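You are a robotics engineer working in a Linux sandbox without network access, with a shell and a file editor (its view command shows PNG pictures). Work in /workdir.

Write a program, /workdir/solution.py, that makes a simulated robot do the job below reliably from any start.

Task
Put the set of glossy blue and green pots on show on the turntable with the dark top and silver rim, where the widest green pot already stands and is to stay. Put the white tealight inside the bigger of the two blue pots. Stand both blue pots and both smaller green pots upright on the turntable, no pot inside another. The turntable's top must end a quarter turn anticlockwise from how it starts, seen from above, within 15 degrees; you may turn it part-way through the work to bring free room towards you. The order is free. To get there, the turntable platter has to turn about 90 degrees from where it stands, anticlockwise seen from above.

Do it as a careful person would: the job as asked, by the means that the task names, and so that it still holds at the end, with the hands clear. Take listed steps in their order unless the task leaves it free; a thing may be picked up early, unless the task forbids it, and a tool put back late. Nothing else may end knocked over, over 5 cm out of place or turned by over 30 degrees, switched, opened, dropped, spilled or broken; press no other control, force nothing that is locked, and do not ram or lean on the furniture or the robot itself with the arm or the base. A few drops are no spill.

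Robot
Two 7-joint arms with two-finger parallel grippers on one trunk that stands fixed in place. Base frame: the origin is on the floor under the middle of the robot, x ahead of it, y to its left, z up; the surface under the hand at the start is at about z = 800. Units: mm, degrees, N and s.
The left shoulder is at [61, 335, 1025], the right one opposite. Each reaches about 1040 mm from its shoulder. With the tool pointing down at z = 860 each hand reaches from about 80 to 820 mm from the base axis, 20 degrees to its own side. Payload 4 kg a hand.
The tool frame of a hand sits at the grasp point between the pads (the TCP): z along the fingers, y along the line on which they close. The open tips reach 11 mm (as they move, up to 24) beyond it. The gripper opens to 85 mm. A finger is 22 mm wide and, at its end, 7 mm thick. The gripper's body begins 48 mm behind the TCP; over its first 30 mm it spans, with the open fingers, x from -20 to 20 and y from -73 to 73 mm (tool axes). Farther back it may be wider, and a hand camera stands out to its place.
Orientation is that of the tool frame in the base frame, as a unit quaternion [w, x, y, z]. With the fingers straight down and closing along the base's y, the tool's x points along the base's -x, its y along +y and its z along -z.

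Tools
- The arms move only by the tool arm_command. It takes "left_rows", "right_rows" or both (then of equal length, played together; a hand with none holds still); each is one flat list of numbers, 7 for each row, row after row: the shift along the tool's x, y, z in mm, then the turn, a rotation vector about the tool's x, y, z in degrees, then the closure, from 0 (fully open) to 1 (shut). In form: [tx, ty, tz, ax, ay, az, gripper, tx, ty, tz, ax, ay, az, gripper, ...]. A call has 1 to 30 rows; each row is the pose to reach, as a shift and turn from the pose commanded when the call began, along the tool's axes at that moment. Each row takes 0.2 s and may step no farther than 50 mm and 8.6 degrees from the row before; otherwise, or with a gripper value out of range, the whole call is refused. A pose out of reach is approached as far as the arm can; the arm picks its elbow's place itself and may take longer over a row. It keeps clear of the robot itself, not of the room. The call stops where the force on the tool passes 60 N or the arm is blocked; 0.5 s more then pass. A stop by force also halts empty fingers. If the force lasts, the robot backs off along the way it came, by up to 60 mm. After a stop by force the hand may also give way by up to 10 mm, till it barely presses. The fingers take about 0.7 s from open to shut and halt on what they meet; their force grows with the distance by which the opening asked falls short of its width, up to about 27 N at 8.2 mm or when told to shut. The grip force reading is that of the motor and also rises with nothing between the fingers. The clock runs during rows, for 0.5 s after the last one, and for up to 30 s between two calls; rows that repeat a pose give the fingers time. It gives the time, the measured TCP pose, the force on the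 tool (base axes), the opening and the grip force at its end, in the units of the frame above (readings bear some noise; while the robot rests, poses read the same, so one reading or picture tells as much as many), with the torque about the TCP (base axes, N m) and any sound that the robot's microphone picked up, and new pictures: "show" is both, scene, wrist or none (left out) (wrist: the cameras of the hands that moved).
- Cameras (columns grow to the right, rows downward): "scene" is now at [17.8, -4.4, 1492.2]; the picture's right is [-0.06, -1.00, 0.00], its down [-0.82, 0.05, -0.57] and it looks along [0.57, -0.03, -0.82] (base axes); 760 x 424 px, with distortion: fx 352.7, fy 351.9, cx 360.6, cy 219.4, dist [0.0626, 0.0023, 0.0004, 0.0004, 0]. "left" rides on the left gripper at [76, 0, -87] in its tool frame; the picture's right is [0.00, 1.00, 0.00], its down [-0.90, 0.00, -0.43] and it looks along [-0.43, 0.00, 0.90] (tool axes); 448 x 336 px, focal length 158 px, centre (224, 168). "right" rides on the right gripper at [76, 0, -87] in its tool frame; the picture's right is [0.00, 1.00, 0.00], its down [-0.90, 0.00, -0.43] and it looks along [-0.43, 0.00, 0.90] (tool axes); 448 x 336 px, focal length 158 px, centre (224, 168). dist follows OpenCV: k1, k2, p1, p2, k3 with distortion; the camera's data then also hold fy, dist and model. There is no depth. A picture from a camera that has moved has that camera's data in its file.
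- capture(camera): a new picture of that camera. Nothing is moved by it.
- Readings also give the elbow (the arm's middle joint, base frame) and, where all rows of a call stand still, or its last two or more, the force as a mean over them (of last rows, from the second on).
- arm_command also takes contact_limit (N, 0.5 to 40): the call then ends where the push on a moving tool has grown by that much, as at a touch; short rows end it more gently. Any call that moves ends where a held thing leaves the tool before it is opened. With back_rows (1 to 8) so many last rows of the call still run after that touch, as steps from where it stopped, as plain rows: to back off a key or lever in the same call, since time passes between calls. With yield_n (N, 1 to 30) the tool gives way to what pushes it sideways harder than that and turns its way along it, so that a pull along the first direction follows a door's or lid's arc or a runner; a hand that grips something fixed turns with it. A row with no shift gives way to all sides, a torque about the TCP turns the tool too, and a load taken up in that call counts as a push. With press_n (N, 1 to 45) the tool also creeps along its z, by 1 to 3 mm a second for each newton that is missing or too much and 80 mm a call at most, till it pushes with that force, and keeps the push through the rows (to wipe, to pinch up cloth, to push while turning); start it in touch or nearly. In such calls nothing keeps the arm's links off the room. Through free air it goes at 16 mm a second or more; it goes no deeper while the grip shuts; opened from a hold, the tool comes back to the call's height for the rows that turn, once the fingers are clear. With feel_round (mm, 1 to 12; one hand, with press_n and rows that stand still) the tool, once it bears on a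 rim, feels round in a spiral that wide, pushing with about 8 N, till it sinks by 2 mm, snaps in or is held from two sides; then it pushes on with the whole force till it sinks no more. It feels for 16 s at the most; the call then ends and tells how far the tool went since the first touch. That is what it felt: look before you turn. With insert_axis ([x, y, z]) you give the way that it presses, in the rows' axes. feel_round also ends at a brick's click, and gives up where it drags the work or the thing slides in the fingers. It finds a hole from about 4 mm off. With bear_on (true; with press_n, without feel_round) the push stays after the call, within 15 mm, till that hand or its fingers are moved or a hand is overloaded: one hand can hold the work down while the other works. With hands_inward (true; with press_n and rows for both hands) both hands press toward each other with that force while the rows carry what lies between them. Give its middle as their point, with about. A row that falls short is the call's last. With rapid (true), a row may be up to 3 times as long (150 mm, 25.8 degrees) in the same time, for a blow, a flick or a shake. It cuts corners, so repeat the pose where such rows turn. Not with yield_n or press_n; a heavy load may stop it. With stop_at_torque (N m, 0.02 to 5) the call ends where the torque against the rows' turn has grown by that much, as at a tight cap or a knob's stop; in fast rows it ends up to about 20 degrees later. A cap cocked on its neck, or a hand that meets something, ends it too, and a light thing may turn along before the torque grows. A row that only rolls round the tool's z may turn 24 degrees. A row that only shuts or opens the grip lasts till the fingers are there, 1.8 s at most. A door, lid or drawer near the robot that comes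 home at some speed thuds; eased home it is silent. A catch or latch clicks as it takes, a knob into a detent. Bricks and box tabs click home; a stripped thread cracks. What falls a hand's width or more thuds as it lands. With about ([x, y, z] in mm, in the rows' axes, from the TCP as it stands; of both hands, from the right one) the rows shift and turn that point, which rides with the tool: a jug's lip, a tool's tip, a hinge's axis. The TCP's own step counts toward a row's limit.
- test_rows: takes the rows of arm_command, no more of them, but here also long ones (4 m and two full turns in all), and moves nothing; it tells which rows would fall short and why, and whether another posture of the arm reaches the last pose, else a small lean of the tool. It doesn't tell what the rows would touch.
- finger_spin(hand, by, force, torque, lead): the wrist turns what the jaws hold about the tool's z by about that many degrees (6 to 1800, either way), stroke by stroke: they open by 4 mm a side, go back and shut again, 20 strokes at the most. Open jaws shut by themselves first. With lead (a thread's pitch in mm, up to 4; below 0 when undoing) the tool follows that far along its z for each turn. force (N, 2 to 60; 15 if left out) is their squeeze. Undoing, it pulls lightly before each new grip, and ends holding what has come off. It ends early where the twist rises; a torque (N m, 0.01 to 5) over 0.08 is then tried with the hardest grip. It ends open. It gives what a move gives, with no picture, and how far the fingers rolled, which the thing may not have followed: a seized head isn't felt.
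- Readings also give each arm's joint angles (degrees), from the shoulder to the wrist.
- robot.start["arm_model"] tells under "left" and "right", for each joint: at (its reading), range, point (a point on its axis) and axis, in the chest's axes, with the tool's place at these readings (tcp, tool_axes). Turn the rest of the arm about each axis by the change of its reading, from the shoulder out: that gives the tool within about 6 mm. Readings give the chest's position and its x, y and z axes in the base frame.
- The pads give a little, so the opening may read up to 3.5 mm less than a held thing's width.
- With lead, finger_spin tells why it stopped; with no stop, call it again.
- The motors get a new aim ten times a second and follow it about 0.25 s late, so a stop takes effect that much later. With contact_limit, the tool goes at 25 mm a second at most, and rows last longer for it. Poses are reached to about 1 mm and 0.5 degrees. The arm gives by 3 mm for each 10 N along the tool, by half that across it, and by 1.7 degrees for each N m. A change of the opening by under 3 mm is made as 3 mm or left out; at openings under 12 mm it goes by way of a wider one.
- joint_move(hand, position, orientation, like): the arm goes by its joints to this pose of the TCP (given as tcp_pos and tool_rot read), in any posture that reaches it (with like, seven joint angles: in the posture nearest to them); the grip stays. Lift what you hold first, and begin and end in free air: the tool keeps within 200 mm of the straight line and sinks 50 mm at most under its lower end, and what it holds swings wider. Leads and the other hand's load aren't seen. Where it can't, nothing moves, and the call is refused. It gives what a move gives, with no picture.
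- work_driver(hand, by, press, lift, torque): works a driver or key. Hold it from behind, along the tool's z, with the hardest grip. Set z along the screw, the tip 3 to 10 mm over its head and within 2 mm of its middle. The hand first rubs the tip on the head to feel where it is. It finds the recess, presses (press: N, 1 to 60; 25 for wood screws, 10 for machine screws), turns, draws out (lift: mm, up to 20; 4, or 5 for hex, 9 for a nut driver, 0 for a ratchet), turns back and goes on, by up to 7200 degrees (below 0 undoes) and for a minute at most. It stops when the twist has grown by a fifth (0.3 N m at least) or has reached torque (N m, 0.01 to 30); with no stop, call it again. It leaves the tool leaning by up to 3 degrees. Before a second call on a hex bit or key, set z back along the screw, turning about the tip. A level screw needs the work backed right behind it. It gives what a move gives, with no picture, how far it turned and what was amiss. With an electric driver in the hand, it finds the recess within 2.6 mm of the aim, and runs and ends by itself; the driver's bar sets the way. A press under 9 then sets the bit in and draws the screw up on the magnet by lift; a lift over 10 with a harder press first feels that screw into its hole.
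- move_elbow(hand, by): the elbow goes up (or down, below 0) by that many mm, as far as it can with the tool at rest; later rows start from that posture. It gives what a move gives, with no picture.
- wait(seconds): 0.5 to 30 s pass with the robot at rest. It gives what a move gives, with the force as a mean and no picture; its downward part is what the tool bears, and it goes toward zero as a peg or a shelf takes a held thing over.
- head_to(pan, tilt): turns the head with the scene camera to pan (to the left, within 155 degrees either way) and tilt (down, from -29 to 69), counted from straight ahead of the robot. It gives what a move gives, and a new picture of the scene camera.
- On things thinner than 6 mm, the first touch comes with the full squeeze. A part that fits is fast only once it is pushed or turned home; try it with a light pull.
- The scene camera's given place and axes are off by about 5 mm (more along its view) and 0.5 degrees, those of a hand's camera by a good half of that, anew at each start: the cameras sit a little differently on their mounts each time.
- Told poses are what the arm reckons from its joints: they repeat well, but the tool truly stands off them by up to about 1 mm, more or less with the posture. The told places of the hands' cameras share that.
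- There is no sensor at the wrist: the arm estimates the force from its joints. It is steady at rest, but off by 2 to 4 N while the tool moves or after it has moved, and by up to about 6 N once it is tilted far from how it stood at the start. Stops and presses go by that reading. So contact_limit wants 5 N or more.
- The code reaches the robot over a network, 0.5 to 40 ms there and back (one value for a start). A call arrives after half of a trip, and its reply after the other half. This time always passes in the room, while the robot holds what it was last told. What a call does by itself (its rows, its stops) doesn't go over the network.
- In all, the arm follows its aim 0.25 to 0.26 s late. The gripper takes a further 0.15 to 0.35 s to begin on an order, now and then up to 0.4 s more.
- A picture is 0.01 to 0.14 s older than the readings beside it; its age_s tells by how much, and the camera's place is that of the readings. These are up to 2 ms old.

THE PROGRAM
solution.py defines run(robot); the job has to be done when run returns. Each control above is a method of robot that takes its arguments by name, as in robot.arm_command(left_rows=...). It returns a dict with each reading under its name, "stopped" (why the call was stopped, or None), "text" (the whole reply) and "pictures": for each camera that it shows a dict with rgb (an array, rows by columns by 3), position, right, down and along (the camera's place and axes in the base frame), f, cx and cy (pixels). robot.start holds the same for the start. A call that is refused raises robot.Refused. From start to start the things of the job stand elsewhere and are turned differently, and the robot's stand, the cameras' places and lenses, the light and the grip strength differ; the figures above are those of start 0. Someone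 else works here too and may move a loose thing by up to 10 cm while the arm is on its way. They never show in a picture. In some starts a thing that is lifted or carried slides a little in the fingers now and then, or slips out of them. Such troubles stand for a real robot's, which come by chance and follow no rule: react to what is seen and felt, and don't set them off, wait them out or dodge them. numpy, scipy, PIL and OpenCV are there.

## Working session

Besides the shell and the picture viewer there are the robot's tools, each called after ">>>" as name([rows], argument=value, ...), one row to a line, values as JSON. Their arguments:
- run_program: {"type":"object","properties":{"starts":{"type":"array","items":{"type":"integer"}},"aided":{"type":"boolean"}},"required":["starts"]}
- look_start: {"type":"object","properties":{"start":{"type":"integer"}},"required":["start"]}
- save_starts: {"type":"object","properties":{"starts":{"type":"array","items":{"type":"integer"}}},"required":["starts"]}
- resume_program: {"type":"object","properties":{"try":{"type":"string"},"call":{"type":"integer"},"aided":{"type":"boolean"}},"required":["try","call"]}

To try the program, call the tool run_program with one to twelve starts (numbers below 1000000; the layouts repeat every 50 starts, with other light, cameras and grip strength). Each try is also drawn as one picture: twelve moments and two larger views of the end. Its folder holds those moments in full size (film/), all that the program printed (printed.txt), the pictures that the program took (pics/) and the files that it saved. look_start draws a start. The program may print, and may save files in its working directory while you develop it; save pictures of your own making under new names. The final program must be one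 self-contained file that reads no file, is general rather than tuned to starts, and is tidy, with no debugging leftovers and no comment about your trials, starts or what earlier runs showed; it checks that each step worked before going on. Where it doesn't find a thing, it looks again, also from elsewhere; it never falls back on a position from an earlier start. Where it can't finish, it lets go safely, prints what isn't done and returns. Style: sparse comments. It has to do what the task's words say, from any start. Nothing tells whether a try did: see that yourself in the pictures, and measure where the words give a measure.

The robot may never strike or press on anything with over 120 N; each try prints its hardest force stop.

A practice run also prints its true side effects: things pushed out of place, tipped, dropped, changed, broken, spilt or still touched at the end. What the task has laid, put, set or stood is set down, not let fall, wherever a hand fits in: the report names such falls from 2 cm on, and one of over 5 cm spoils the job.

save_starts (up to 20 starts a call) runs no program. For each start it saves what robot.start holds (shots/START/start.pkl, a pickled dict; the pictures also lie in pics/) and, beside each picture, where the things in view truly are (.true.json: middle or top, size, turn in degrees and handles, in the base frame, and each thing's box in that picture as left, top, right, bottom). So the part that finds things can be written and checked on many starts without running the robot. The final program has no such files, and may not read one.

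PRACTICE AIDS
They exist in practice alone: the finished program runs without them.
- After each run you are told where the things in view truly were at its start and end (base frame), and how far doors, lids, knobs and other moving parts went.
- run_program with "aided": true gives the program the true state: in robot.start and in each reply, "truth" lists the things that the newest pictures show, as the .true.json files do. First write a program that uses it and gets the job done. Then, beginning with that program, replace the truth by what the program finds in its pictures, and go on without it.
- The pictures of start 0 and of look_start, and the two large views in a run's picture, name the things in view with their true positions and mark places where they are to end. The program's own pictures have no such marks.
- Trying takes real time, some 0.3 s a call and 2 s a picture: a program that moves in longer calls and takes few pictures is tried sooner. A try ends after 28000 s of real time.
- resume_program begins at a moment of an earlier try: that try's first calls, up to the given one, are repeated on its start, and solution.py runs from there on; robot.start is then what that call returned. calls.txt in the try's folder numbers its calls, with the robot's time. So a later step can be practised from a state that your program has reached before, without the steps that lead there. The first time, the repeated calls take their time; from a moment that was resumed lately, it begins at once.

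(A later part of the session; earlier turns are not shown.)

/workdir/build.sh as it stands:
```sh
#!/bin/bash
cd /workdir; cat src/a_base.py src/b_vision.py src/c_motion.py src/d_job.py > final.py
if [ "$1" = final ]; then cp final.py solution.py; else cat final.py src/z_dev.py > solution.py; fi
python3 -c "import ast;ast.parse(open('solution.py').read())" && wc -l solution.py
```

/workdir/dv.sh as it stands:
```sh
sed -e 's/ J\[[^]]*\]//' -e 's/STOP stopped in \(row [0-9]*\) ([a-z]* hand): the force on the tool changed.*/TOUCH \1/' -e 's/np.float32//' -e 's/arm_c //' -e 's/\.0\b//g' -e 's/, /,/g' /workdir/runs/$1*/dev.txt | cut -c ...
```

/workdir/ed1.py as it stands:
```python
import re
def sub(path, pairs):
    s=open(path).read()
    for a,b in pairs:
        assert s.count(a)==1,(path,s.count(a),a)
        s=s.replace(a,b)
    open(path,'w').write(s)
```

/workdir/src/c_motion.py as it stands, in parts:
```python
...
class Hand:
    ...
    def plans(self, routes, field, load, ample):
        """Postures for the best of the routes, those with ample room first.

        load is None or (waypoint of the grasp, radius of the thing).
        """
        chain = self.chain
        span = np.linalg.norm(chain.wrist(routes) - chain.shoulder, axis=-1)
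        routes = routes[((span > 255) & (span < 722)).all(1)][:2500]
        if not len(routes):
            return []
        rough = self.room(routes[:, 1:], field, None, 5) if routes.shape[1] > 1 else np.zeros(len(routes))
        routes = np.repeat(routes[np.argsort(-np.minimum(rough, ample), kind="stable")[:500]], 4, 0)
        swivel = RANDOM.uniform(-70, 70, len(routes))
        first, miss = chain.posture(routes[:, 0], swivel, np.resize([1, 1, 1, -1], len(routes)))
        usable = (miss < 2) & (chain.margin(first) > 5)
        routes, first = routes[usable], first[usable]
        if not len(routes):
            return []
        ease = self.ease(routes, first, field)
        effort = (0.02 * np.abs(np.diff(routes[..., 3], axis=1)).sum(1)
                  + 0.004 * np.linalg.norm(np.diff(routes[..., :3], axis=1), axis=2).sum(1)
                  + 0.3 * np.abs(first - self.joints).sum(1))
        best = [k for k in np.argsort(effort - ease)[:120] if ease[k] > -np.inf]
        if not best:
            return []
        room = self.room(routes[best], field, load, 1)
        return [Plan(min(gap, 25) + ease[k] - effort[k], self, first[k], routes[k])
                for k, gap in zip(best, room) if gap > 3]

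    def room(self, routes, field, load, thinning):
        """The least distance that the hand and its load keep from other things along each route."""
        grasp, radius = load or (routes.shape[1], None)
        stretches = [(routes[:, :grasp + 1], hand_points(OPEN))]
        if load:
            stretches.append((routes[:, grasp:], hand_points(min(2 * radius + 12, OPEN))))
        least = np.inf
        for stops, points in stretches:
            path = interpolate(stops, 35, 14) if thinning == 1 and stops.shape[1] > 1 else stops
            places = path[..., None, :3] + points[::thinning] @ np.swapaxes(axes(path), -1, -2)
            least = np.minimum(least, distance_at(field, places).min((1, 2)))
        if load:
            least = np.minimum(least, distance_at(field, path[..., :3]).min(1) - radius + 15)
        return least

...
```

>>> run_program(starts=[6,10,18,55,57,59], aided=true)

```text
start 6: the program ran to its end; ended at 405 s after 238 calls; force stops 0; side effects: none; picture: runs/024_start6/film.png
truly, at the start (base frame, mm): tealight middle [401.0, -329.0, 808.0], turned 88.0 degrees; large round pot middle [366.0, -64.0, 827.0], turned 5.0 degrees; top of the turntable top [930.0, 0.0, 925.0], turned -90.0 degrees; small round pot middle [470.0, -17.0, 821.0], turned 3.0 degrees; small round pot middle [347.0, 383.0, 821.0], turned 31.0 degrees; turntable platter middle [930.0, 0.0, 919.0], turned to -0.0 degrees (shut 0.0, open 90.0); slant-mouthed pot middle [467.0, 78.0, 818.0], turned -75.0 degrees; wooden rib middle [521.0, 222.0, 803.0], turned -20.0 degrees; cordless drill middle [658.0, 399.0, 893.0], turned 10.0 degrees; drill clutch ring middle [713.0, 408.0, 958.0], turned to 320.4 degrees (shut 0.0, open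 320.0); drill chuck with its bit middle [750.0, 415.0, 958.0], turned to 0.0 degrees (shut 0.0, open 90.0)
truly, at the end (base frame, mm): large round pot middle [1013.0, 13.0, 952.0], turned 0.0 degrees; top of the turntable top [930.0, 0.0, 925.0], turned 3.0 degrees; small round pot middle [972.0, -76.0, 946.0], turned 20.0 degrees; small round pot middle [892.0, -80.0, 946.0], turned -20.0 degrees; turntable platter middle [930.0, 0.0, 919.0], turned to 93.0 degrees (shut 0.0, open 90.0); slant-mouthed pot middle [843.0, -9.0, 943.0], turned -136.0 degrees; water bowl middle [420.0, 680.0, 831.0], turned -90.0 degrees; stirring stick middle [350.0, -760.0, 802.0], turned -92.0 degrees; wheel speed dial middle [570.0, 622.0, 854.0], turned to 0.0 degrees (shut 0.0, open 240.0); mop brush middle [400.0, -760.0, 805.0], turned -92.0 degrees; liner brush middle [433.0, -760.0, 805.0], turned -89.0 degrees; sponge middle [370.0, 840.0, 816.0]; round brush middle [466.0, -760.0, 805.0], turned -86.0 degrees; water spray bottle trigger middle [529.0, -951.0, 980.0], turned to -0.0 degrees (shut 0.0, open 20.0); wheel direction switch middle [571.0, 788.0, 850.0], slid to -0.0 (shut 0.0, open 12.0); bisque test tile middle [570.0, -620.0, 804.0], turned -90.0 degrees
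truly, parts that move: turntable platter turns from 0 (shut) to 90 (open) degrees: -0 at the start, -0 to 93.2 on the way, 93 at the end; drill clutch ring turns from 0 (shut) to 320 (open) degrees: 320.4 at the start, 320.4 to 320.4 on the way, 320.4 at the end; drill chuck with its bit turns from 0 (shut) to 90 (open) degrees: 0 at the start, 0 to 0 on the way, 0 at the end; wheel speed dial turns from 0 (shut) to 240 (open) degrees: 0 at the start, 0 to 0 on the way, 0 at the end; wheel direction switch slides from 0 (shut) to 12 (open) mm: -0 at the start, -0 to -0 on the way, -0 at the end; wheel power switch slides from 0 (shut) to 12 (open) mm: -0 at the start, -0 to -0 on the way, -0 at the end; water spray bottle trigger turns from 0 (shut) to 20 (open) degrees: -0 at the start, -0 to -0 on the way, -0 at the end; drill direction selector slides from -4 (shut) to 4 (open) mm: 4 at the start, 4 to 4 on the way, 4 at the end
t66 Looking again: stopped in row 3 (right hand): the held thing left the tool; the commanded pose is now the measured one.
t106 Looking again: stopped in row 6 (right hand): the held thing left the tool; the commanded pose is now the measured one.
t129 Looking again: the tealight was not found.
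t405 Done; the platter has turned 93 degrees.

start 10: the program ran to its end; ended at 307 s after 177 calls; force stops 0; side effects: none; picture: runs/024_start10/film.png
truly, at the start (base frame, mm): tealight middle [364.0, -546.0, 808.0], turned 11.0 degrees; large round pot middle [332.0, -349.0, 827.0], turned 170.0 degrees; top of the turntable top [880.0, 0.0, 925.0], turned -90.0 degrees; small round pot middle [335.0, -48.0, 821.0], turned 27.0 degrees; small round pot middle [492.0, -47.0, 821.0], turned 171.0 degrees; turntable platter middle [880.0, 0.0, 919.0], turned to -0.0 degrees (shut 0.0, open 90.0); slant-mouthed pot middle [315.0, -246.0, 818.0], turned 169.0 degrees; rolling pin middle [535.0, -340.0, 828.0], turned -90.0 degrees; wooden rib middle [580.0, 55.0, 803.0], turned -20.0 degrees; cut-out clay disc middle [630.0, -330.0, 809.0], turned -90.0 degrees; cut-out clay disc middle [650.0, -310.0, 809.0], turned -90.0 degrees; scrap dish middle [650.0, -330.0, 818.0], turned -90.0 degrees
truly, at the end (base frame, mm): tealight middle [966.0, 4.0, 938.0], turned 69.0 degrees; large round pot middle [966.0, 3.0, 952.0], turned -131.0 degrees; top of the turntable top [880.0, 0.0, 925.0], turned -1.0 degrees; small round pot middle [919.0, -77.0, 946.0], turned 5.0 degrees; small round pot middle [851.0, -21.0, 946.0], turned 110.0 degrees; turntable platter middle [880.0, 0.0, 919.0], turned to 88.7 degrees (shut 0.0, open 90.0); slant-mouthed pot middle [794.0, -1.0, 943.0], turned 80.0 degrees; stirring stick middle [300.0, -760.0, 802.0], turned -92.0 degrees; liner brush middle [383.0, -760.0, 805.0], turned -89.0 degrees; mop brush middle [350.0, -760.0, 805.0], turned -92.0 degrees; round brush middle [416.0, -760.0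, 805.0], turned -86.0 degrees; water spray bottle trigger middle [479.0, -951.0, 980.0], turned to -0.0 degrees (shut 0.0, open 20.0); bisque test tile middle [520.0, -620.0, 804.0], turned -90.0 degrees; bisque test tile middle [520.0, -720.0, 804.0], turned -90.0 degrees; drill direction selector middle [618.0, 404.0, 932.0], slid to 4.0 (shut -4.0, open 4.0); drill clutch ring middle [663.0, 408.0, 958.0], turned to 320.4 degrees (shut 0.0, open 320.0)
truly, parts that move: turntable platter turns from 0 (shut) to 90 (open) degrees: -0 at the start, -0 to 89 on the way, 88.7 at the end; wheel speed dial turns from 0 (shut) to 240 (open) degrees: 0 at the start, 0 to 0 on the way, 0 at the end; drill direction selector slides from -4 (shut) to 4 (open) mm: 4 at the start, 4 to 4 on the way, 4 at the end; drill clutch ring turns from 0 (shut) to 320 (open) degrees: 320.4 at the start, 320.4 to 320.4 on the way, 320.4 at the end; water spray bottle trigger turns from 0 (shut) to 20 (open) degrees: -0 at the start, -0 to -0 on the way, -0 at the end; wheel direction switch slides from 0 (shut) to 12 (open) mm: -0 at the start, -0 to -0 on the way, -0 at the end; drill chuck with its bit turns from 0 (shut) to 90 (open) degrees: 0 at the start, 0 to 0 on the way, 0 at the end; drill trigger slides from 0 (shut) to 8 (open) mm: -0 at the start, -0 to -0 on the way, -0 at the end
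t64 Looking again: stopped in row 4 (right hand): the held thing left the tool; the commanded pose is now the measured one.
t307 Done; the platter has turned 90 degrees.

start 18: the program ran to its end; ended at 295 s after 163 calls; force stops 0; side effects: none; picture: runs/024_start18/film.png
truly, at the start (base frame, mm): tealight middle [251.0, -427.0, 808.0], turned -133.0 degrees; large round pot middle [269.0, -235.0, 827.0], turned 76.0 degrees; top of the turntable top [830.0, 50.0, 925.0], turned -90.0 degrees; small round pot middle [292.0, 162.0, 821.0], turned 24.0 degrees; small round pot middle [234.0, 12.0, 821.0], turned 6.0 degrees; turntable platter middle [830.0, 50.0, 919.0], turned to -0.0 degrees (shut 0.0, open 90.0); slant-mouthed pot middle [268.0, -64.0, 818.0], turned -5.0 degrees; rolling pin middle [485.0, -290.0, 828.0], turned -90.0 degrees; wooden rib middle [530.0, 102.0, 803.0], turned -20.0 degrees; cut-out clay disc middle [580.0, -280.0, 809.0], turned -90.0 degrees; scrap dish middle [600.0, -280.0, 818.0], turned -90.0 degrees; cut-out clay disc middle [600.0, -260.0, 809.0], turned -90.0 degrees; drill direction selector middle [568.0, 454.0, 932.0], slid to 4.0 (shut -4.0, open 4.0); cut-out clay disc middle [600.0, -300.0, 809.0], turned -90.0 degrees; drill clutch ring middle [613.0, 458.0, 958.0], turned to 320.4 degrees (shut 0.0, open 320.0); cut-out clay disc middle [620.0, -280.0, 809.0], turned -90.0 degrees
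truly, at the end (base frame, mm): tealight middle [914.0, 56.0, 938.0], turned -86.0 degrees; large round pot middle [913.0, 57.0, 952.0], turned 92.0 degrees; top of the turntable top [830.0, 48.0, 925.0], turned 2.0 degrees; small round pot middle [874.0, -28.0, 946.0], turned 49.0 degrees; small round pot middle [787.0, -30.0, 946.0], turned -72.0 degrees; turntable platter middle [830.0, 48.0, 919.0], turned to 91.2 degrees (shut 0.0, open 90.0); slant-mouthed pot middle [744.0, 41.0, 943.0], turned -120.0 degrees; water spray bottle trigger middle [429.0, -901.0, 980.0], turned to -0.0 degrees (shut 0.0, open 20.0); drill direction selector middle [568.0, 454.0, 932.0], slid to 4.0 (shut -4.0, open 4.0); liner brush middle [333.0, -710.0, 805.0], turned -89.0 degrees; mop brush middle [300.0, -710.0, 805.0], turned -92.0 degrees; round brush middle [366.0, -710.0, 805.0], turned -86.0 degrees; stirring stick middle [250.0, -710.0, 802.0], turned -92.0 degrees; drill clutch ring middle [613.0, 458.0, 958.0], turned to 320.4 degrees (shut 0.0, open 320.0); bisque test tile middle [470.0, -570.0, 804.0], turned -90.0 degrees; bisque test tile middle [470.0, -670.0, 804.0], turned -90.0 degrees
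truly, parts that move: turntable platter turns from 0 (shut) to 90 (open) degrees: -0 at the start, -0.1 to 91.9 on the way, 91.2 at the end; drill direction selector slides from -4 (shut) to 4 (open) mm: 4 at the start, 4 to 4 on the way, 4 at the end; drill clutch ring turns from 0 (shut) to 320 (open) degrees: 320.4 at the start, 320.4 to 320.4 on the way, 320.4 at the end; wheel speed dial turns from 0 (shut) to 240 (open) degrees: 0 at the start, 0 to 0 on the way, 0 at the end; water spray bottle trigger turns from 0 (shut) to 20 (open) degrees: -0 at the start, -0 to -0 on the way, -0 at the end; drill chuck with its bit turns from 0 (shut) to 90 (open) degrees: 0 at the start, 0 to 0 on the way, 0 at the end; drill trigger slides from 0 (shut) to 8 (open) mm: -0 at the start, -0 to -0 on the way, -0 at the end
t295 Done; the platter has turned 93 degrees.

start 55: the program ran to its end; ended at 266 s after 147 calls; force stops 0; side effects: none; picture: runs/024_start55/film.png
truly, at the start (base frame, mm): tealight middle [383.0, -80.0, 808.0], turned 146.0 degrees; large round pot middle [293.0, -104.0, 827.0], turned -155.0 degrees; top of the turntable top [830.0, 50.0, 925.0], turned -90.0 degrees; small round pot middle [271.0, 38.0, 821.0], turned -17.0 degrees; small round pot middle [267.0, 162.0, 821.0], turned 104.0 degrees; turntable platter middle [830.0, 50.0, 919.0], turned to -0.0 degrees (shut 0.0, open 90.0); slant-mouthed pot middle [382.0, -238.0, 818.0], turned 161.0 degrees; wooden rib middle [530.0, 243.0, 803.0], turned -20.0 degrees; drill clutch ring middle [613.0, 458.0, 958.0], turned to 320.4 degrees (shut 0.0, open 320.0); drill trigger middle [587.0, 454.0, 915.0], slid to -0.0 (shut 0.0, open 8.0); cordless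 drill middle [558.0, 449.0, 893.0], turned 10.0 degrees; rolling pin middle [485.0, -290.0, 828.0], turned -90.0 degrees; drill chuck with its bit middle [650.0, 465.0, 958.0], turned to 0.0 degrees (shut 0.0, open 90.0); cut-out clay disc middle [580.0, -280.0, 809.0], turned -90.0 degrees
truly, at the end (base frame, mm): tealight middle [918.0, 58.0, 938.0], turned 121.0 degrees; large round pot middle [917.0, 59.0, 952.0], turned -145.0 degrees; top of the turntable top [830.0, 50.0, 925.0], turned 0.0 degrees; small round pot middle [874.0, -25.0, 946.0], turned -46.0 degrees; small round pot middle [789.0, -27.0, 946.0], turned 32.0 degrees; turntable platter middle [830.0, 50.0, 919.0], turned to 90.5 degrees (shut 0.0, open 90.0); slant-mouthed pot middle [742.0, 47.0, 943.0], turned -174.0 degrees; wheel speed dial middle [470.0, 672.0, 854.0], turned to 0.0 degrees (shut 0.0, open 240.0); water spray bottle trigger middle [429.0, -901.0, 980.0], turned to -0.0 degrees (shut 0.0, open 20.0); water bowl middle [320.0, 730.0, 831.0], turned -90.0 degrees; liner brush middle [333.0, -710.0, 805.0], turned -89.0 degrees; mop brush middle [300.0, -710.0, 805.0], turned -92.0 degrees; round brush middle [366.0, -710.0, 805.0], turned -86.0 degrees; stirring stick middle [250.0, -710.0, 802.0], turned -92.0 degrees; drill clutch ring middle [613.0, 458.0, 958.0], turned to 320.4 degrees (shut 0.0, open 320.0); bisque test tile middle [470.0, -670.0, 804.0], turned -90.0 degrees
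truly, parts that move: turntable platter turns from 0 (shut) to 90 (open) degrees: -0 at the start, -0.3 to 91.1 on the way, 90.5 at the end; drill clutch ring turns from 0 (shut) to 320 (open) degrees: 320.4 at the start, 320.4 to 320.4 on the way, 320.4 at the end; drill trigger slides from 0 (shut) to 8 (open) mm: -0 at the start, -0 to -0 on the way, -0 at the end; drill chuck with its bit turns from 0 (shut) to 90 (open) degrees: 0 at the start, 0 to 0 on the way, 0 at the end; wheel speed dial turns from 0 (shut) to 240 (open) degrees: 0 at the start, 0 to 0 on the way, 0 at the end; water spray bottle trigger turns from 0 (shut) to 20 (open) degrees: -0 at the start, -0 to -0 on the way, -0 at the end; drill direction selector slides from -4 (shut) to 4 (open) mm: 4 at the start, 4 to 4 on the way, 4 at the end
t266 Done; the platter has turned 91 degrees.

start 57: the program ran to its end; ended at 298 s after 171 calls; force stops 0; side effects: none; picture: runs/024_start57/film.png
truly, at the start (base frame, mm): tealight middle [252.0, -168.0, 808.0], turned -125.0 degrees; large round pot middle [349.0, -396.0, 827.0], turned 122.0 degrees; top of the turntable top [830.0, 0.0, 925.0], turned -90.0 degrees; small round pot middle [257.0, 130.0, 821.0], turned 17.0 degrees; small round pot middle [336.0, 250.0, 821.0], turned 64.0 degrees; turntable platter middle [830.0, 0.0, 919.0], turned to -0.0 degrees (shut 0.0, open 90.0); slant-mouthed pot middle [351.0, 144.0, 818.0], turned 135.0 degrees; wooden rib middle [566.0, 222.0, 803.0], turned -20.0 degrees; rolling pin middle [485.0, -340.0, 828.0], turned -90.0 degrees; drill clutch ring middle [613.0, 408.0, 958.0], turned to 320.4 degrees (shut 0.0, open 320.0)
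truly, at the end (base frame, mm): tealight middle [922.0, 8.0, 938.0], turned -27.0 degrees; large round pot middle [920.0, 8.0, 952.0], turned -167.0 degrees; top of the turntable top [830.0, 0.0, 925.0], turned 0.0 degrees; small round pot middle [872.0, -77.0, 946.0], turned -37.0 degrees; small round pot middle [790.0, -78.0, 946.0], turned -5.0 degrees; turntable platter middle [830.0, 0.0, 919.0], turned to 90.0 degrees (shut 0.0, open 90.0); slant-mouthed pot middle [744.0, -7.0, 943.0], turned 54.0 degrees; wheel speed dial middle [470.0, 622.0, 854.0], turned to 0.0 degrees (shut 0.0, open 240.0); water bowl middle [320.0, 680.0, 831.0], turned -90.0 degrees; bisque test tile middle [470.0, -620.0, 804.0], turned -90.0 degrees; liner brush middle [333.0, -760.0, 805.0], turned -89.0 degrees; water spray bottle trigger middle [429.0, -951.0, 980.0], turned to -0.0 degrees (shut 0.0, open 20.0); mop brush middle [300.0, -760.0, 805.0], turned -92.0 degrees; round brush middle [366.0, -760.0, 805.0], turned -86.0 degrees; stirring stick middle [250.0, -760.0, 802.0], turned -92.0 degrees; bisque test tile middle [470.0, -720.0, 804.0], turned -90.0 degrees
truly, parts that move: turntable platter turns from 0 (shut) to 90 (open) degrees: -0 at the start, -0.8 to 90 on the way, 90 at the end; drill clutch ring turns from 0 (shut) to 320 (open) degrees: 320.4 at the start, 320.4 to 320.4 on the way, 320.4 at the end; wheel speed dial turns from 0 (shut) to 240 (open) degrees: 0 at the start, 0 to 0 on the way, 0 at the end; drill trigger slides from 0 (shut) to 8 (open) mm: -0 at the start, -0 to -0 on the way, -0 at the end; drill chuck with its bit turns from 0 (shut) to 90 (open) degrees: 0 at the start, 0 to 0 on the way, 0 at the end; wheel head turns from 0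 (shut) to 90 (open) degrees: -0 at the start, -0 to -0 on the way, -0 at the end; water spray bottle trigger turns from 0 (shut) to 20 (open) degrees: -0 at the start, -0 to -0 on the way, -0 at the end; wheel direction switch slides from 0 (shut) to 12 (open) mm: -0 at the start, -0 to -0 on the way, -0 at the end
t196 Looking again: stopped in row 3 (right hand): the held thing left the tool; the commanded pose is now the measured one.
t298 Done; the platter has turned 91 degrees.

start 59: the program ran to its end; ended at 342 s after 190 calls; force stops 0; side effects: none; picture: runs/024_start59/film.png
truly, at the start (base frame, mm): tealight middle [282.0, -505.0, 808.0], turned 147.0 degrees; large round pot middle [237.0, -311.0, 827.0], turned -158.0 degrees; top of the turntable top [830.0, 0.0, 925.0], turned -90.0 degrees; small round pot middle [394.0, 154.0, 821.0], turned -137.0 degrees; small round pot middle [270.0, 279.0, 821.0], turned 22.0 degrees; turntable platter middle [830.0, 0.0, 919.0], turned to -0.0 degrees (shut 0.0, open 90.0); slant-mouthed pot middle [314.0, -205.0, 818.0], turned 24.0 degrees; rolling pin middle [485.0, -340.0, 828.0], turned -90.0 degrees; cut-out clay disc middle [580.0, -330.0, 809.0], turned -90.0 degrees; scrap dish middle [600.0, -330.0, 818.0], turned -90.0 degrees; wooden rib middle [591.0, 222.0, 803.0], turned -20.0 degrees; cut-out clay disc middle [620.0, -330.0, 809.0], turned -90.0 degrees
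truly, at the end (base frame, mm): large round pot middle [917.0, 8.0, 952.0], turned -6.0 degrees; top of the turntable top [830.0, 0.0, 925.0], turned 0.0 degrees; small round pot middle [868.0, -74.0, 946.0], turned -91.0 degrees; small round pot middle [785.0, -74.0, 946.0], turned -43.0 degrees; turntable platter middle [830.0, 0.0, 919.0], turned to 89.6 degrees (shut 0.0, open 90.0); slant-mouthed pot middle [743.0, -2.0, 943.0], turned -87.0 degrees; wheel speed dial middle [470.0, 622.0, 854.0], turned to 0.0 degrees (shut 0.0, open 240.0); water bowl middle [320.0, 680.0, 831.0], turned -90.0 degrees; wheel direction switch middle [471.0, 788.0, 850.0], slid to -0.0 (shut 0.0, open 12.0); bisque test tile middle [470.0, -620.0, 804.0], turned -90.0 degrees; liner brush middle [333.0, -760.0, 805.0], turned -89.0 degrees; water spray bottle trigger middle [429.0, -951.0, 980.0], turned to -0.0 degrees (shut 0.0, open 20.0); mop brush middle [300.0, -760.0, 805.0], turned -92.0 degrees; round brush middle [366.0, -760.0, 805.0], turned -86.0 degrees; stirring stick middle [250.0, -760.0, 802.0], turned -92.0 degrees; bisque test tile middle [470.0, -720.0, 804.0], turned -90.0 degrees
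truly, parts that move: turntable platter turns from 0 (shut) to 90 (open) degrees: -0 at the start, -0 to 89.7 on the way, 89.6 at the end; wheel speed dial turns from 0 (shut) to 240 (open) degrees: 0 at the start, 0 to 0 on the way, 0 at the end; wheel direction switch slides from 0 (shut) to 12 (open) mm: -0 at the start, -0 to -0 on the way, -0 at the end; wheel power switch slides from 0 (shut) to 12 (open) mm: -0 at the start, -0 to -0 on the way, -0 at the end; drill clutch ring turns from 0 (shut) to 320 (open) degrees: 320.4 at the start, 320.4 to 320.4 on the way, 320.4 at the end; water spray bottle trigger turns from 0 (shut) to 20 (open) degrees: -0 at the start, -0 to -0 on the way, -0 at the end; drill direction selector slides from -4 (shut) to 4 (open) mm: 4 at the start, 4 to 4 on the way, 4 at the end; drill chuck with its bit turns from 0 (shut) to 90 (open) degrees: 0 at the start, 0 to 0 on the way, 0 at the end
t234 Looking again: stopped in row 3 (right hand): the held thing left the tool; the commanded pose is now the measured one.
t342 Done; the platter has turned 90 degrees.
```

```bash
cd /workdir && python3 t31.py | grep ^024; ./dv.sh 024_start6 170 | sed -n '12,150p' | grep -v -e plans -e 'shot'
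```

```text
024_start10 large#29:OUT@911 large#43:OUT@930
024_start18 large#45:OUT@910
024_start55 large#29:OUT@910
024_start57 large#28:OUT@911 small#107:OUT@907
024_start59 large#47:OUT@910 small#126:OUT@906
024_start6 large#28:OUT@910 large#42:OUT@908 large#68:OUT@987 large#121:OUT@910
  #8 joint r t21 p[404.2,-332.1,1084.8] w85.1 el1444 F[1.2,0,0.4]  
   route right ['tealight','big blue pot'] room [27.3] [[404,-332,827,44,0,0],[370,-69,910,66,0,0]]
  #10 r t23 p[403.8,-332.7,910.2] w85.1 el1430 F[-0.9,-1.5,0.7]  
   locate tealight ([400.5,-329,800],0.63,None,'err',[-0.5,0],88,'up',False)
   locate tealight ([400.5,-329,800],0.63,None,'err',[-0.5,0],88,'up',False)
  #12 r t24 p[399.8,-329,882.2] w85.1 el1425 F[0.6,-1.8,2.1]  
   locate tealight ([400.5,-329,800],0.65,None,'err',[-0.5,0],88,'up',False)
  #14 r t27 p[401.2,-328.9,826.7] w85.1 el1405 F[-0.1,-1.2,1.9]  
   locate tealight ([401.5,-328,800],0.73,None,'err',[0.5,1],88,'up',False)
  #16 r t29 p[401.3,-328.8,827.1] w37.3 el1405 F[-0.1,-1.1,1.7]  
  #17 r t30 p[400.7,-328.5,910.5] w37.3 el1431 F[1.2,-2.6,-0.3]  
  #18 r t32 p[342.8,-128.3,908.4] w37.3 el1429 F[0.9,-1.2,1.1]  
   locate big blue pot ([365.7,-65.1,800],0.94,4,'err',[-0.3,-1.1],5,'up',0.1)
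  #21 r t34 p[371,-60.9,910.3] w37.3 el1413 F[-0.3,-2.5,0.4]  
  #22 r t35 p[370.3,-61.6,897.8] w37.3 el1410 F[-0.5,-1.9,1.4]  
   locate big blue pot ([365.5,-65.3,800],0.9,4,'err',[-0.5,-1.3],5,'up',-1)
  #24 r t36 p[370.1,-61.6,898] w37.3 el1410 F[-0.4,-1.9,1.3]  
  #25 r t40 p[370.6,-61.1,865.7] w37.3 el1400 F[1,-1.1,1.1]  
  #26 r t41 p[370.9,-60.8,866.4] w41.6 el1400 F[1.1,-1.7,2.5]  
  #27 r t43 p[370.4,-60.8,866.5] w34.6 el1400 F[0,-1.4,2.5]  
  #28 r t44 p[370.6,-61.6,910] w34.6 el1413 F[0.4,-0.9,0.2]  
  #29 r t46 p[370.7,-61.5,909.9] w85.1 el1413 F[0.5,-0.9,0.3]  
  #30 r t47 p[316.3,-98.4,910.1] w85.1 el1431 F[0.9,-0.7,0.2]  
  #32 r t48 p[317.5,-96.7,1085.3] w85.1 el1444 F[0.1,-1.1,0.1]  
   locate big blue pot ([363.6,-60.8,800],0.95,6,'err',[0.6,-0.8],6,'up',0.18)
  #33 joint r t56 p[383.8,-133.9,1084.9] w85.1 el1414 F[-1,1.5,-0.5]  
   route right ['big blue pot'] room [16.5] [[364,-63,828,106,54,0],[937,-90,953,33,54,0]]
  #35 r t58 p[384.5,-133.4,880.4] w85.1 el1314 F[-0.7,-0.4,1.9]  
   locate big blue pot ([363.6,-61,800],0.93,5,'err',[0.6,-1],6,'up',0.16)
  #37 r t59 p[376.4,-106.8,860] w85.1 el1296 F[-0.7,-0.7,1.5]  
   locate big blue pot ([363.2,-60.8,800],0.92,5,'err',[0.2,-0.8],6,'up',0.18)
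  #39 r t63 p[363.9,-63.5,828.3] w85.1 el1263 F[-1.1,0.8,1]  
   locate big blue pot ([363.1,-60.4,800],0.91,3,'err',[0.1,-0.4],6,'up',0.18)
  #41 r t65 p[364.1,-64,828.2] w71.9 el1263 F[-0.7,-0.6,1.3]  
  #42 r t66 p[364.5,-62.3,907.5] w1.7 el1333 F[0.2,-0.7,0.5] STOP stopped in row 3 (right hand): the held thing left the tool; the commanded pose is now the measured one 
Looking again: stopped in row 3 (right hand): the held thing left the tool; the commanded pose is now the measured one.
  #43 r t67 p[364.5,-62.1,907.5] w0 el1333 F[0,0.3,0.6]  
  #44 r t68 p[377.5,-110.1,942.2] w0 el1355 F[0.3,0.2,0.3]  
  #45 r t70 p[377.5,-110,942.2] w85.1 el1355 F[0.3,0.2,0.4]  
  #46 r t71 p[378.3,-108.3,1085.5] w85.1 el1415 F[-1.4,-0.3,0]  
  #47 joint r t75 p[330,-620.2,1165.5] w85.1 el1445 F[-0.7,-1.1,1]  
  #51 joint l t80 p[711.5,82.6,1084.8] w85.1 el1403 F[-0.8,1.4,-0.5]  
   inspect [931,0.2] err [1.5,2.5] turn 0 {'wide gree': [1,-1]}
   survey {'wide green pot': [1003.9,33,925],'big blue pot': [375.3,-58.8,800],'small blue pot': [353.5,384.3,800],'middle green pot': [485.6,-19.5,800],'small green pot'
  #53 joint l t84 p[359.4,44.5,1085.2] w85.1 el1441 F[0.1,-1,-0.2]  
   route left [] room [109.2] [[360,45,1085,-82,10,0],[360,45,952,-82,10,0]]
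  #55 l t85 p[360.4,45.7,952.1] w85.1 el1430 F[-0.4,-0.4,-0.5]  
  #57 l t87 p[358.7,45.9,1085] w85.1 el1441 F[0.3,-0.6,-1.5]  
   locate big blue pot ([365.1,-65.5,800],0.96,12,'err',[0.1,-1.5],9,'up',0.17)
  #58 joint l t91 p[329.7,620.1,1165] w85.1 el1440 F[-1,1.4,0.4]  
  #59 joint r t95 p[381.8,-140.6,1085.2] w85.1 el1422 F[-0.8,-0.8,0.9]  
   route right ['big blue pot'] room [17.3] [[366,-68,828,103,55,0],[938,-88,953,35,55,0]]
  #61 r t97 p[381.2,-138.9,878.3] w85.1 el1322 F[-0.4,-0.1,1.7]  
   locate big blue pot ([365.2,-64.3,800],0.94,8,'err',[0.2,-0.3],9,'up',0.17)
  #63 r t98 p[374.9,-112.2,859.2] w85.1 el1307 F[-0.9,-1.2,0.2]  
   locate big blue pot ([365,-64.2,800],0.93,9,'err',[-0,-0.2],9,'up',0.17)
  #65 r t102 p[366.5,-66.7,828.3] w85.1 el1269 F[0.1,0.1,1.4]  
   locate big blue pot ([364.9,-63.8,800],0.9,7,'err',[-0.1,0.2],9,'up',0.17)
  #67 r t104 p[366.5,-66.6,828.5] w71.9 el1271 F[0.3,0.2,3.4]  
  #68 r t106 p[366.2,-67.1,987] w4 el1392 F[-1.6,-0.8,1.6] STOP stopped in row 6 (right hand): the held thing left the tool; the commanded pose is now the measured one 
Looking again: stopped in row 6 (right hand): the held thing left the tool; the commanded pose is now the measured one.
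  #69 r t106 p[366.1,-66.7,986.9] w0 el1392 F[-1.2,-0.7,1.7]  
  #70 r t108 p[376.4,-115.6,1021.4] w0 el1405 F[0,0.6,0.7]  
  #71 r t109 p[376.5,-115.6,1021.5] w85.1 el1405 F[0,0.7,1.1]  
  #72 r t110 p[377.9,-115.6,1085.3] w85.1 el1422 F[0.1,1,0.8]  
  #73 joint r t114 p[329.4,-619.9,1165.6] w85.1 el1445 F[-0.2,0.8,1.7]  
  #77 joint l t118 p[711.6,84.6,1085.2] w85.1 el1379 F[-1.1,1.3,0.1]  
   inspect [930.5,2.2] err [0,2.2] turn 0 {'wide gree': [1,-1]}
   survey {'wide green pot': [1003.4,35,925],'big blue pot': [393.5,-77.3,800],'small blue pot': [354,384.1,800],'middle green pot': [494.4,-10.6,800],'small green pot': 
  #79 joint l t122 p[329.2,620.1,1165.1] w85.1 el1439 F[0.9,1.4,-1.2]  
  #80 joint r t126 p[405.8,-175.3,1084.9] w85.1 el1442 F[1.2,-0.9,1.9]  
   route right [] room [104] [[406,-176,1085,97,13,0],[406,-176,949,97,13,0]]
  #82 r t127 p[405.2,-175.3,948.8] w85.1 el1431 F[-0.4,-0.6,1.8]  
  #84 r t129 p[405.5,-175.8,1085.4] w85.1 el1442 F[1.1,-0.7,-1.2]  
   locate big blue pot ([383.1,-82.8,800],0.95,12,'err',[0.1,-1.8],12,'up',0.07)
Looking again: the tealight was not found.
  #85 joint r t132 p[330,-620.2,1165.1] w85.1 el1444 F[-0.3,-0.8,0.5]  
  #89 joint l t136 p[711.1,86.3,1084.8] w85.1 el1380 F[-1.4,2.4,-1]  
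   inspect [930.5,2] err [0.5,1.8] turn 0 {'wide gree': [2,-1]}
  #91 joint l t140 p[329.6,620.4,1165.1] w85.1 el1439 F[0.7,3,-0.2]  
  #92 joint r t145 p[500.2,-149.3,1085.2] w85.1 el1445 F[-0.7,-0.2,1.5]  
   survey {'wide green pot': [1003.4,34.8,925],'big blue pot': [393.6,-77.3,800],'small blue pot': [354.9,383.8,800],'middle green pot': [494.4,-10.6,800],'small green po
  #94 joint r t149 p[330.3,-619.2,1165.4] w85.1 el1390 F[-1,0.7,1.1]  
  #95 joint l t154 p[409.3,14,1084.9] w85.1 el1426 F[-0.9,-0.7,-0.3]  
   route left [] room [91.6] [[409,14,1085,-100,17,0],[409,14,946,-100,17,0]]
  #97 l t155 p[409.3,15,945.2] w85.1 el1407 F[0,-0.4,0.2]  
  #99 l t156 p[408.2,14.2,1085.8] w85.1 el1427 F[-1.1,-0.5,-1.6]  
   locate big blue pot ([382.5,-83.3,800],0.97,14,'err',[-0.5,-2.3],12,'up',0.12)
  #100 joint l t163 p[329.9,619.9,1165] w85.1 el1443 F[2,0.4,-0.4]  
  #101 joint r t167 p[554.1,-128.3,1085.8] w85.1 el1384 F[-0.2,-0.9,0.3]  
   route right ['tealight','big blue pot'] room [39] [[554,-128,827,63,0,0],[382,-83,910,65,0,0]]
  #103 r t168 p[554.9,-127.6,909.7] w85.1 el1360 F[1.1,-0.6,1.1]  
   locate tealight ([550.5,-127,800],0.65,None,'err',[-0.5,0],-77,'up',False)
   locate tealight ([550.5,-127,800],0.65,None,'err',[-0.5,0],-77,'up',False)
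  #105 r t169 p[551,-127.1,882.3] w85.1 el1354 F[-0.1,-0.7,1.3]  
   locate tealight ([551.5,-127,800],0.67,None,'err',[0.5,0],-77,'up',False)
```

```bash
cd /workdir && ./dv.sh 024_start10 170 | grep -v -e plans -e 'shot' | grep -B8 -A24 Looking; cat tr.py
```

```text
  #36 r t56 p[340.6,-424.5,876.9] w85.2 el1199 F[2.2,0.1,0.9]  
   locate big blue pot ([331.4,-346.9,800],0.86,174,'err',[-0.6,2.1],171,'up',0.66)
  #38 r t57 p[337.3,-395.3,857.5] w85.2 el1194 F[0.6,-1.8,0.3]  
   locate big blue pot ([331.6,-346.7,800],0.82,174,'err',[-0.4,2.3],171,'up',0.52)
  #40 r t60 p[332.4,-349.1,828.1] w85.2 el1176 F[1.2,-2.4,-1.2]  
   locate big blue pot ([332,-347.4,800],0.9,171,'err',[0,1.6],171,'up',0.25)
  #42 r t62 p[332.5,-349.5,828.3] w72.5 el1176 F[1.1,-2.3,-1.3]  
  #43 r t64 p[331.5,-349.8,930] w21.1 el1246 F[1.4,0.4,-2.2] STOP stopped in row 4 (right hand): the held thing left the tool; the commanded pose is now the measured one 
Looking again: stopped in row 4 (right hand): the held thing left the tool; the commanded pose is now the measured one.
  #44 r t65 p[331.5,-349.5,930.1] w0 el1247 F[1.4,0,-2]  
  #45 r t66 p[337.5,-400.2,962.5] w0 el1253 F[0.5,0.8,-1.9]  
  #46 r t67 p[337.1,-400.1,962.6] w85.2 el1253 F[0.3,0,-1.7]  
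  #47 r t68 p[336.8,-399.7,1085.7] w85.2 el1314 F[-1.5,-1.7,-0.5]  
  #48 joint r t72 p[329.9,-620.2,1164.6] w85.2 el1445 F[-0.8,1.4,-1.7]  
  #52 joint l t75 p[662.9,89.4,1084.7] w85.2 el1412 F[1.8,-0.6,-1]  
   inspect [880.2,1.5] err [0,2] turn 0 {'wide gree': [2,-1]}
   survey {'wide green pot': [954.3,32,925],'big blue pot': [344.4,-361.9,800],'small blue pot': [492.1,-46.3,800],'middle green pot': [334.7,-43.9,800],'small green pot'
  #54 joint l t79 p[326.5,-206.6,1084.6] w85.2 el1373 F[2,-0.5,-1.2]  
   route left [] room [85.5] [[327,-207,1085,-97,11,0],[356,-260,951,-97,11,0]]
  #56 l t81 p[356.2,-260.5,951.3] w85.2 el1317 F[0.2,-1.2,-1.3]  
  #58 l t82 p[326.2,-207.2,1084.3] w85.2 el1373 F[0.9,-2.4,-2.5]  
   locate big blue pot ([337.6,-359.6,800],0.95,171,'err',[-0.4,0.4],173,'up',0.11)
  #59 joint l t88 p[329.4,620.1,1164.6] w85.2 el1433 F[1.7,-1.4,0]  
  #60 joint r t92 p[328.6,-436.8,1084.9] w85.2 el1363 F[0.3,-1.4,-1.7]  
   route right ['big blue pot'] room [21.7] [[337,-362,828,83,56,0],[884,-88,953,50,56,0]]
  #62 r t94 p[328.3,-437.1,877.4] w85.2 el1255 F[0.7,0.8,-1.2]  
   locate big blue pot ([337.1,-357.4,800],0.89,175,'err',[-0.9,2.6],173,'up',0.79)
  #64 r t95 p[330.9,-405.9,858.6] w85.2 el1249 F[2,-0.6,-1.7]  
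   locate big blue pot ([337.2,-357.2,800],0.81,176,'err',[-0.8,2.8],173,'up',0.53)
  #66 r t98 p[336.9,-359.6,827.5] w85.2 el1223 F[-1.3,-0.1,-0.3]  
   locate big blue pot ([337.4,-357.8,800],0.94,174,'err',[-0.6,2.2],173,'up',0.24)
  #68 r t100 p[337.2,-360.1,827.8] w71.5 el1223 F[-1.1,0.9,-0.1]  
  #69 r t102 p[337.1,-360,1028.5] w71.5 el1354 F[0.9,-1,-4]  
import sys
exec(open('off.py').read())
from lib0 import things
L=loadlog(sys.argv[1]+'/' if False else sys.argv[1]); last={}
for i,d in enumerate(L['shots']):
    tr=d['truth']; tr=tr['things'] if isinstance(tr,dict) else tr
    for t in tr or []:
        n=t['name']
        if not('pot' in n or 'tealight' in n or n=='turntable base'): continue
        if n=='small round pot': n='green' if max(t['size'])>60 else 'sblue'
        k=np.array([*t['centre'],t.get('tilt',0)],float)
        if n not in last or np.abs(k-last[n]).max()>6: print(i,d['tag'],n[:7],k.astype(int).tolist(),t.get('yaw'),end=' | '); last[n]=k
print()
```

```bash
cd /workdir && python3 tr.py 024_start10; ./dv.sh 024_start10 190 | grep -v -e plans -e 'shot' | tail -62
```

```text
0 #3 tealigh [364, -546, 808, 0] 11.0 | 0 #3 large r [332, -349, 827, 0] 170.0 | 0 #3 green [335, -48, 821, 0] 27.0 | 0 #3 sblue [492, -47, 821, 0] 171.0 | 0 #3 slant-m [315, -246, 818, 0] 169.0 | 3 #7 wide ro [953, 33, 952, 0] -98.0 | 3 #7 turntab [880, 0, 851, 0] -90.0 | 7 #20 tealigh [281, -387, 892, 0] 24.0 | 8 #24 tealigh [327, -350, 879, 0] 11.0 | 9 #32 tealigh [333, -350, 813, 0] 12.0 | 13 #49 tealigh [339, -360, 813, 0] 14.0 | 13 #49 large r [338, -360, 827, 0] 173.0 | 21 #71 tealigh [793, -195, 999, 0] -18.0 | 21 #71 large r [792, -194, 1013, 0] 141.0 | 22 #78 tealigh [886, -86, 938, 0] -19.0 | 22 #78 large r [885, -86, 952, 0] 140.0 | 27 #92 green [670, -50, 1007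, 1] -84.0 | 28 #99 green [805, -41, 946, 0] -83.0 | 30 #123 tealigh [966, 4, 938, 0] 69.0 | 30 #123 large r [966, 3, 952, 0] -132.0 | 30 #123 green [919, -77, 946, 0] 5.0 | 30 #123 wide ro [849, 73, 952, 0] -10.0 | 34 #135 sblue [708, -131, 1008, 2] 111.0 | 35 #142 sblue [834, -73, 946, 0] 112.0 | 40 #156 slant-m [670, -48, 1004, 0] 80.0 | 41 #163 sblue [851, -21, 946, 0] 110.0 | 41 #163 slant-m [794, -1, 943, 0] 80.0 | 
  #121 joint l t206 p[329.9,620.3,1164.8] w85.2 el1445 F[2.5,-2.9,-0.9]  
  #122 joint r t209 p[662.5,-87.5,1085] w85.2 el1419 F[-1.2,-0.1,-0.1]  
   inspect [880,-1] err [-0.4,-1] turn 89.8 {'wide gree': [-1,2],'big blue ': [-2,0],'middle gr': [3,1]}
  #124 joint r t215 p[490.2,-99.8,1084.8] w85.2 el1420 F[1.3,1,-1.7]  
   route right ['small blue pot'] room [26] [[492,-51,826,88,33,0],[831,-75,951,25,33,0]]
  #126 r t216 p[490.9,-99,902.7] w85.2 el1372 F[2,0.9,0]  
   locate small blue pot ([490.2,-46.2,800],0.82,None,'err',[-1.8,0.8],171,'up',0.07)
  #128 r t217 p[489.7,-80.8,871.7] w85.2 el1356 F[0,-1.2,-0.7]  
   locate small blue pot ([490.8,-46.6,800],0.81,None,'err',[-1.2,0.4],171,'up',0.07)
  #130 r t220 p[490.9,-51.5,825.9] w85.2 el1326 F[-0.5,0,-1]  
   locate small blue pot ([492.1,-46.6,800],0.84,None,'err',[0.1,0.4],171,'up',0.07)
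  #132 r t222 p[491.5,-51.8,826.5] w56.9 el1327 F[-0.3,-0.2,-0.5]  
  #133 r t223 p[490.2,-51.3,906] w56.9 el1370 F[0.9,-0.8,-3.4]  
  #134 r t226 p[705.1,-132.8,1012.6] w56.4 el1385 F[-1.8,1.1,-2.5]  
   deckfit big blue pot False [961.9,5.7,925] 0.45
   deckfit big blue pot all [890,-17.2,925] 0.28
   inspect [880,-1] err [-0.4,-1] turn 89 {'wide gree': [1,2],'middle gr': [1,1]}
  #136 r t228 p[830.6,-75.4,1014] w56.4 el1285 F[-2.8,0.8,-1.6]  
  #137 r t230 p[830.4,-74.7,971.5] w56.4 el1280 F[0,1.2,-0.1]  
  #138 r t234 p[832,-75.2,951.1] w56.4 el1275 F[-3.3,1.8,-0.9] TOUCH row 16
  #139 r t235 p[831.2,-74.6,950.8] w72 el1273 F[-2.7,2.3,-1.9]  
  #140 r t236 p[799.4,-90.7,1005.2] w72 el1319 F[-1.2,0.7,0]  
  #141 r t238 p[799.6,-90.9,1006] w84.7 el1319 F[-1.3,0.4,0.5]  
   locate small blue pot ([832.6,-72.3,925],0.9,None,'err',[-1.4,0.7],112,'up',0.06)
  #143 r t239 p[661.9,-88.5,1085.5] w84.7 el1422 F[-3.2,0.4,-2]  
   inspect [880,-1] err [0,-1] turn 90 {'wide gree': [-1,2],'big blue ': [-1,1],'middle gr': [4,2],'small blu': [-1,1]}
  #145 joint r t248 p[339.3,-317.3,1085.3] w84.7 el1409 F[3.2,-0.5,-3.1]  
   route right ['small green pot'] room [14.2] [[316,-253,825,110,49,0],[786,-4,950,21,49,0]]
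  #147 r t250 p[338.9,-317.6,883] w84.7 el1326 F[1,-0.4,-2.7]  
   locate small green pot ([314.9,-245.9,800],0.9,None,'err',[-0.1,0.1],169,'up',0.46)
  #149 r t250 p[332.3,-291.9,860.7] w84.7 el1315 F[0.2,-0.4,-2.8]  
   locate small green pot ([315,-245.3,800],0.9,None,'err',[-0,0.7],169,'up',0.46)
  #151 r t254 p[317.2,-252.5,825.5] w84.7 el1289 F[0.7,0.9,-0.5]  
   locate small green pot ([315.5,-245.3,800],0.93,None,'err',[0.5,0.7],169,'up',0.42)
  #153 r t256 p[317.3,-252.8,825.7] w50.9 el1290 F[0.9,0.8,-0.5]  
  #154 r t257 p[317.6,-252.1,904.6] w50.9 el1349 F[0.6,-0.9,-4.7]  
  #155 r t260 p[663.5,-50.5,1011.9] w50.9 el1363 F[-1.6,0.5,-1.3]  
   inspect [880,-1] err [0,-1] turn 90.1 {'wide gree': [-0,3],'big blue ': [-1,2],'middle gr': [4,2],'small blu': [-0,1]}
  #157 r t262 p[786.7,-4.3,1012.8] w50.9 el1287 F[-3,0.4,-1.7]  
  #158 r t264 p[785.6,-3.4,969.8] w50.9 el1276 F[-2.4,1.7,-0.6]  
  #159 r t268 p[786.8,-3.4,950.7] w50.9 el1270 F[-1.3,1.1,-1] TOUCH row 16
  #160 r t270 p[786.8,-3.4,950.7] w65.5 el1270 F[-1.7,1.2,-2]  
  #161 r t271 p[740.4,-20.7,992.5] w65.5 el1316 F[-2.2,1.9,-1.9]  
  #162 r t272 p[740.4,-20.8,992.5] w85.2 el1316 F[-2.7,1.4,-2.1]  
   locate small green pot ([794.3,-0.5,925],0.92,None,'err',[0.3,0.5],80,'up',0.18)
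  #164 r t274 p[661.5,-88.4,1085.5] w85.2 el1375 F[-2.6,-0.2,-0.9]  
   deckfit small blue pot False [829.3,-44.6,925] 0.29
   deckfit small blue pot all [852.5,-20.6,925] 0.82
   inspect [880,-1] err [1,-1.5] turn 90.2 {'wide gree': [1,3],'big blue ': [1,1],'middle gr': [6,1],'small gre': [1,1],'small blu': [2,0]}
  #166 joint r t276 p[827.1,-26.5,1084.5] w85.2 el1274 F[-2.6,-0.7,-1]  
   route right [] room [68.2] [[827,-27,1085,14,51,0],[827,-27,1062,14,51,0]]
  #168 r t277 p[827.3,-26.6,1062.2] w85.2 el1270 F[-2.8,0.7,-2.8]  
  #170 r t278 p[827.7,-27.1,1085.6] w85.2 el1275 F[-2.3,-0.9,-1.5]  
   locate small blue pot ([851.6,-20.7,925],0.91,None,'err',[0.6,0.3],110,'up',0.07)
  #171 joint r t288 p[330.1,-620.4,1164.5] w85.2 el1445 F[-1.1,1.2,-1]  
  #172 joint l t292 p[662.5,87.8,1084.8] w85.2 el1417 F[1,1.9,-1.4]  
   inspect [880,-1] err [0,0.5] turn 90.5 {'wide gree': [1,2],'big blue ': [2,-0],'middle gr': [6,-2],'small blu': [4,-4],'small gre': [1,-1]}
  #174 joint l t296 p[329.7,620.7,1164.9] w85.2 el1419 F[3.7,-2.2,-0.8]  
  #175 joint r t303 p[661.9,-88.6,1084.9] w85.2 el1422 F[-2.3,0.4,-1]  
   inspect [880,-1] err [-0.5,-1] turn 90.2 {'wide gree': [-1,2],'big blue ': [-2,1],'middle gr': [4,2],'small blu': [-0,1],'small gre': [-1,1]}
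  #177 joint r t307 p[330,-620.5,1164.8] w85.2 el1426 F[-1.9,0.4,-1]  
Done; the platter has turned 90 degrees.
```

```bash
cd /workdir && python3 - <<'E'
from ed1 import sub
sub('src/c_motion.py',[
("""        room = self.room(routes[best], field, load, 1)
""","""        if load:
            effort += 0.05 * routes[:, load[0] + 1, 2]  # Carry low where there is room for it.
        room = self.room(routes[best], field, load, 1)
""")])
E
./build.sh final; awk 'length>120{print FILENAME": "FNR": "length}' solution.py; grep -n -i -E 'truth|pickle|open\(|debug|start [0-9]' solution.py; cp -r src src_025
```

```text
1503 solution.py
```

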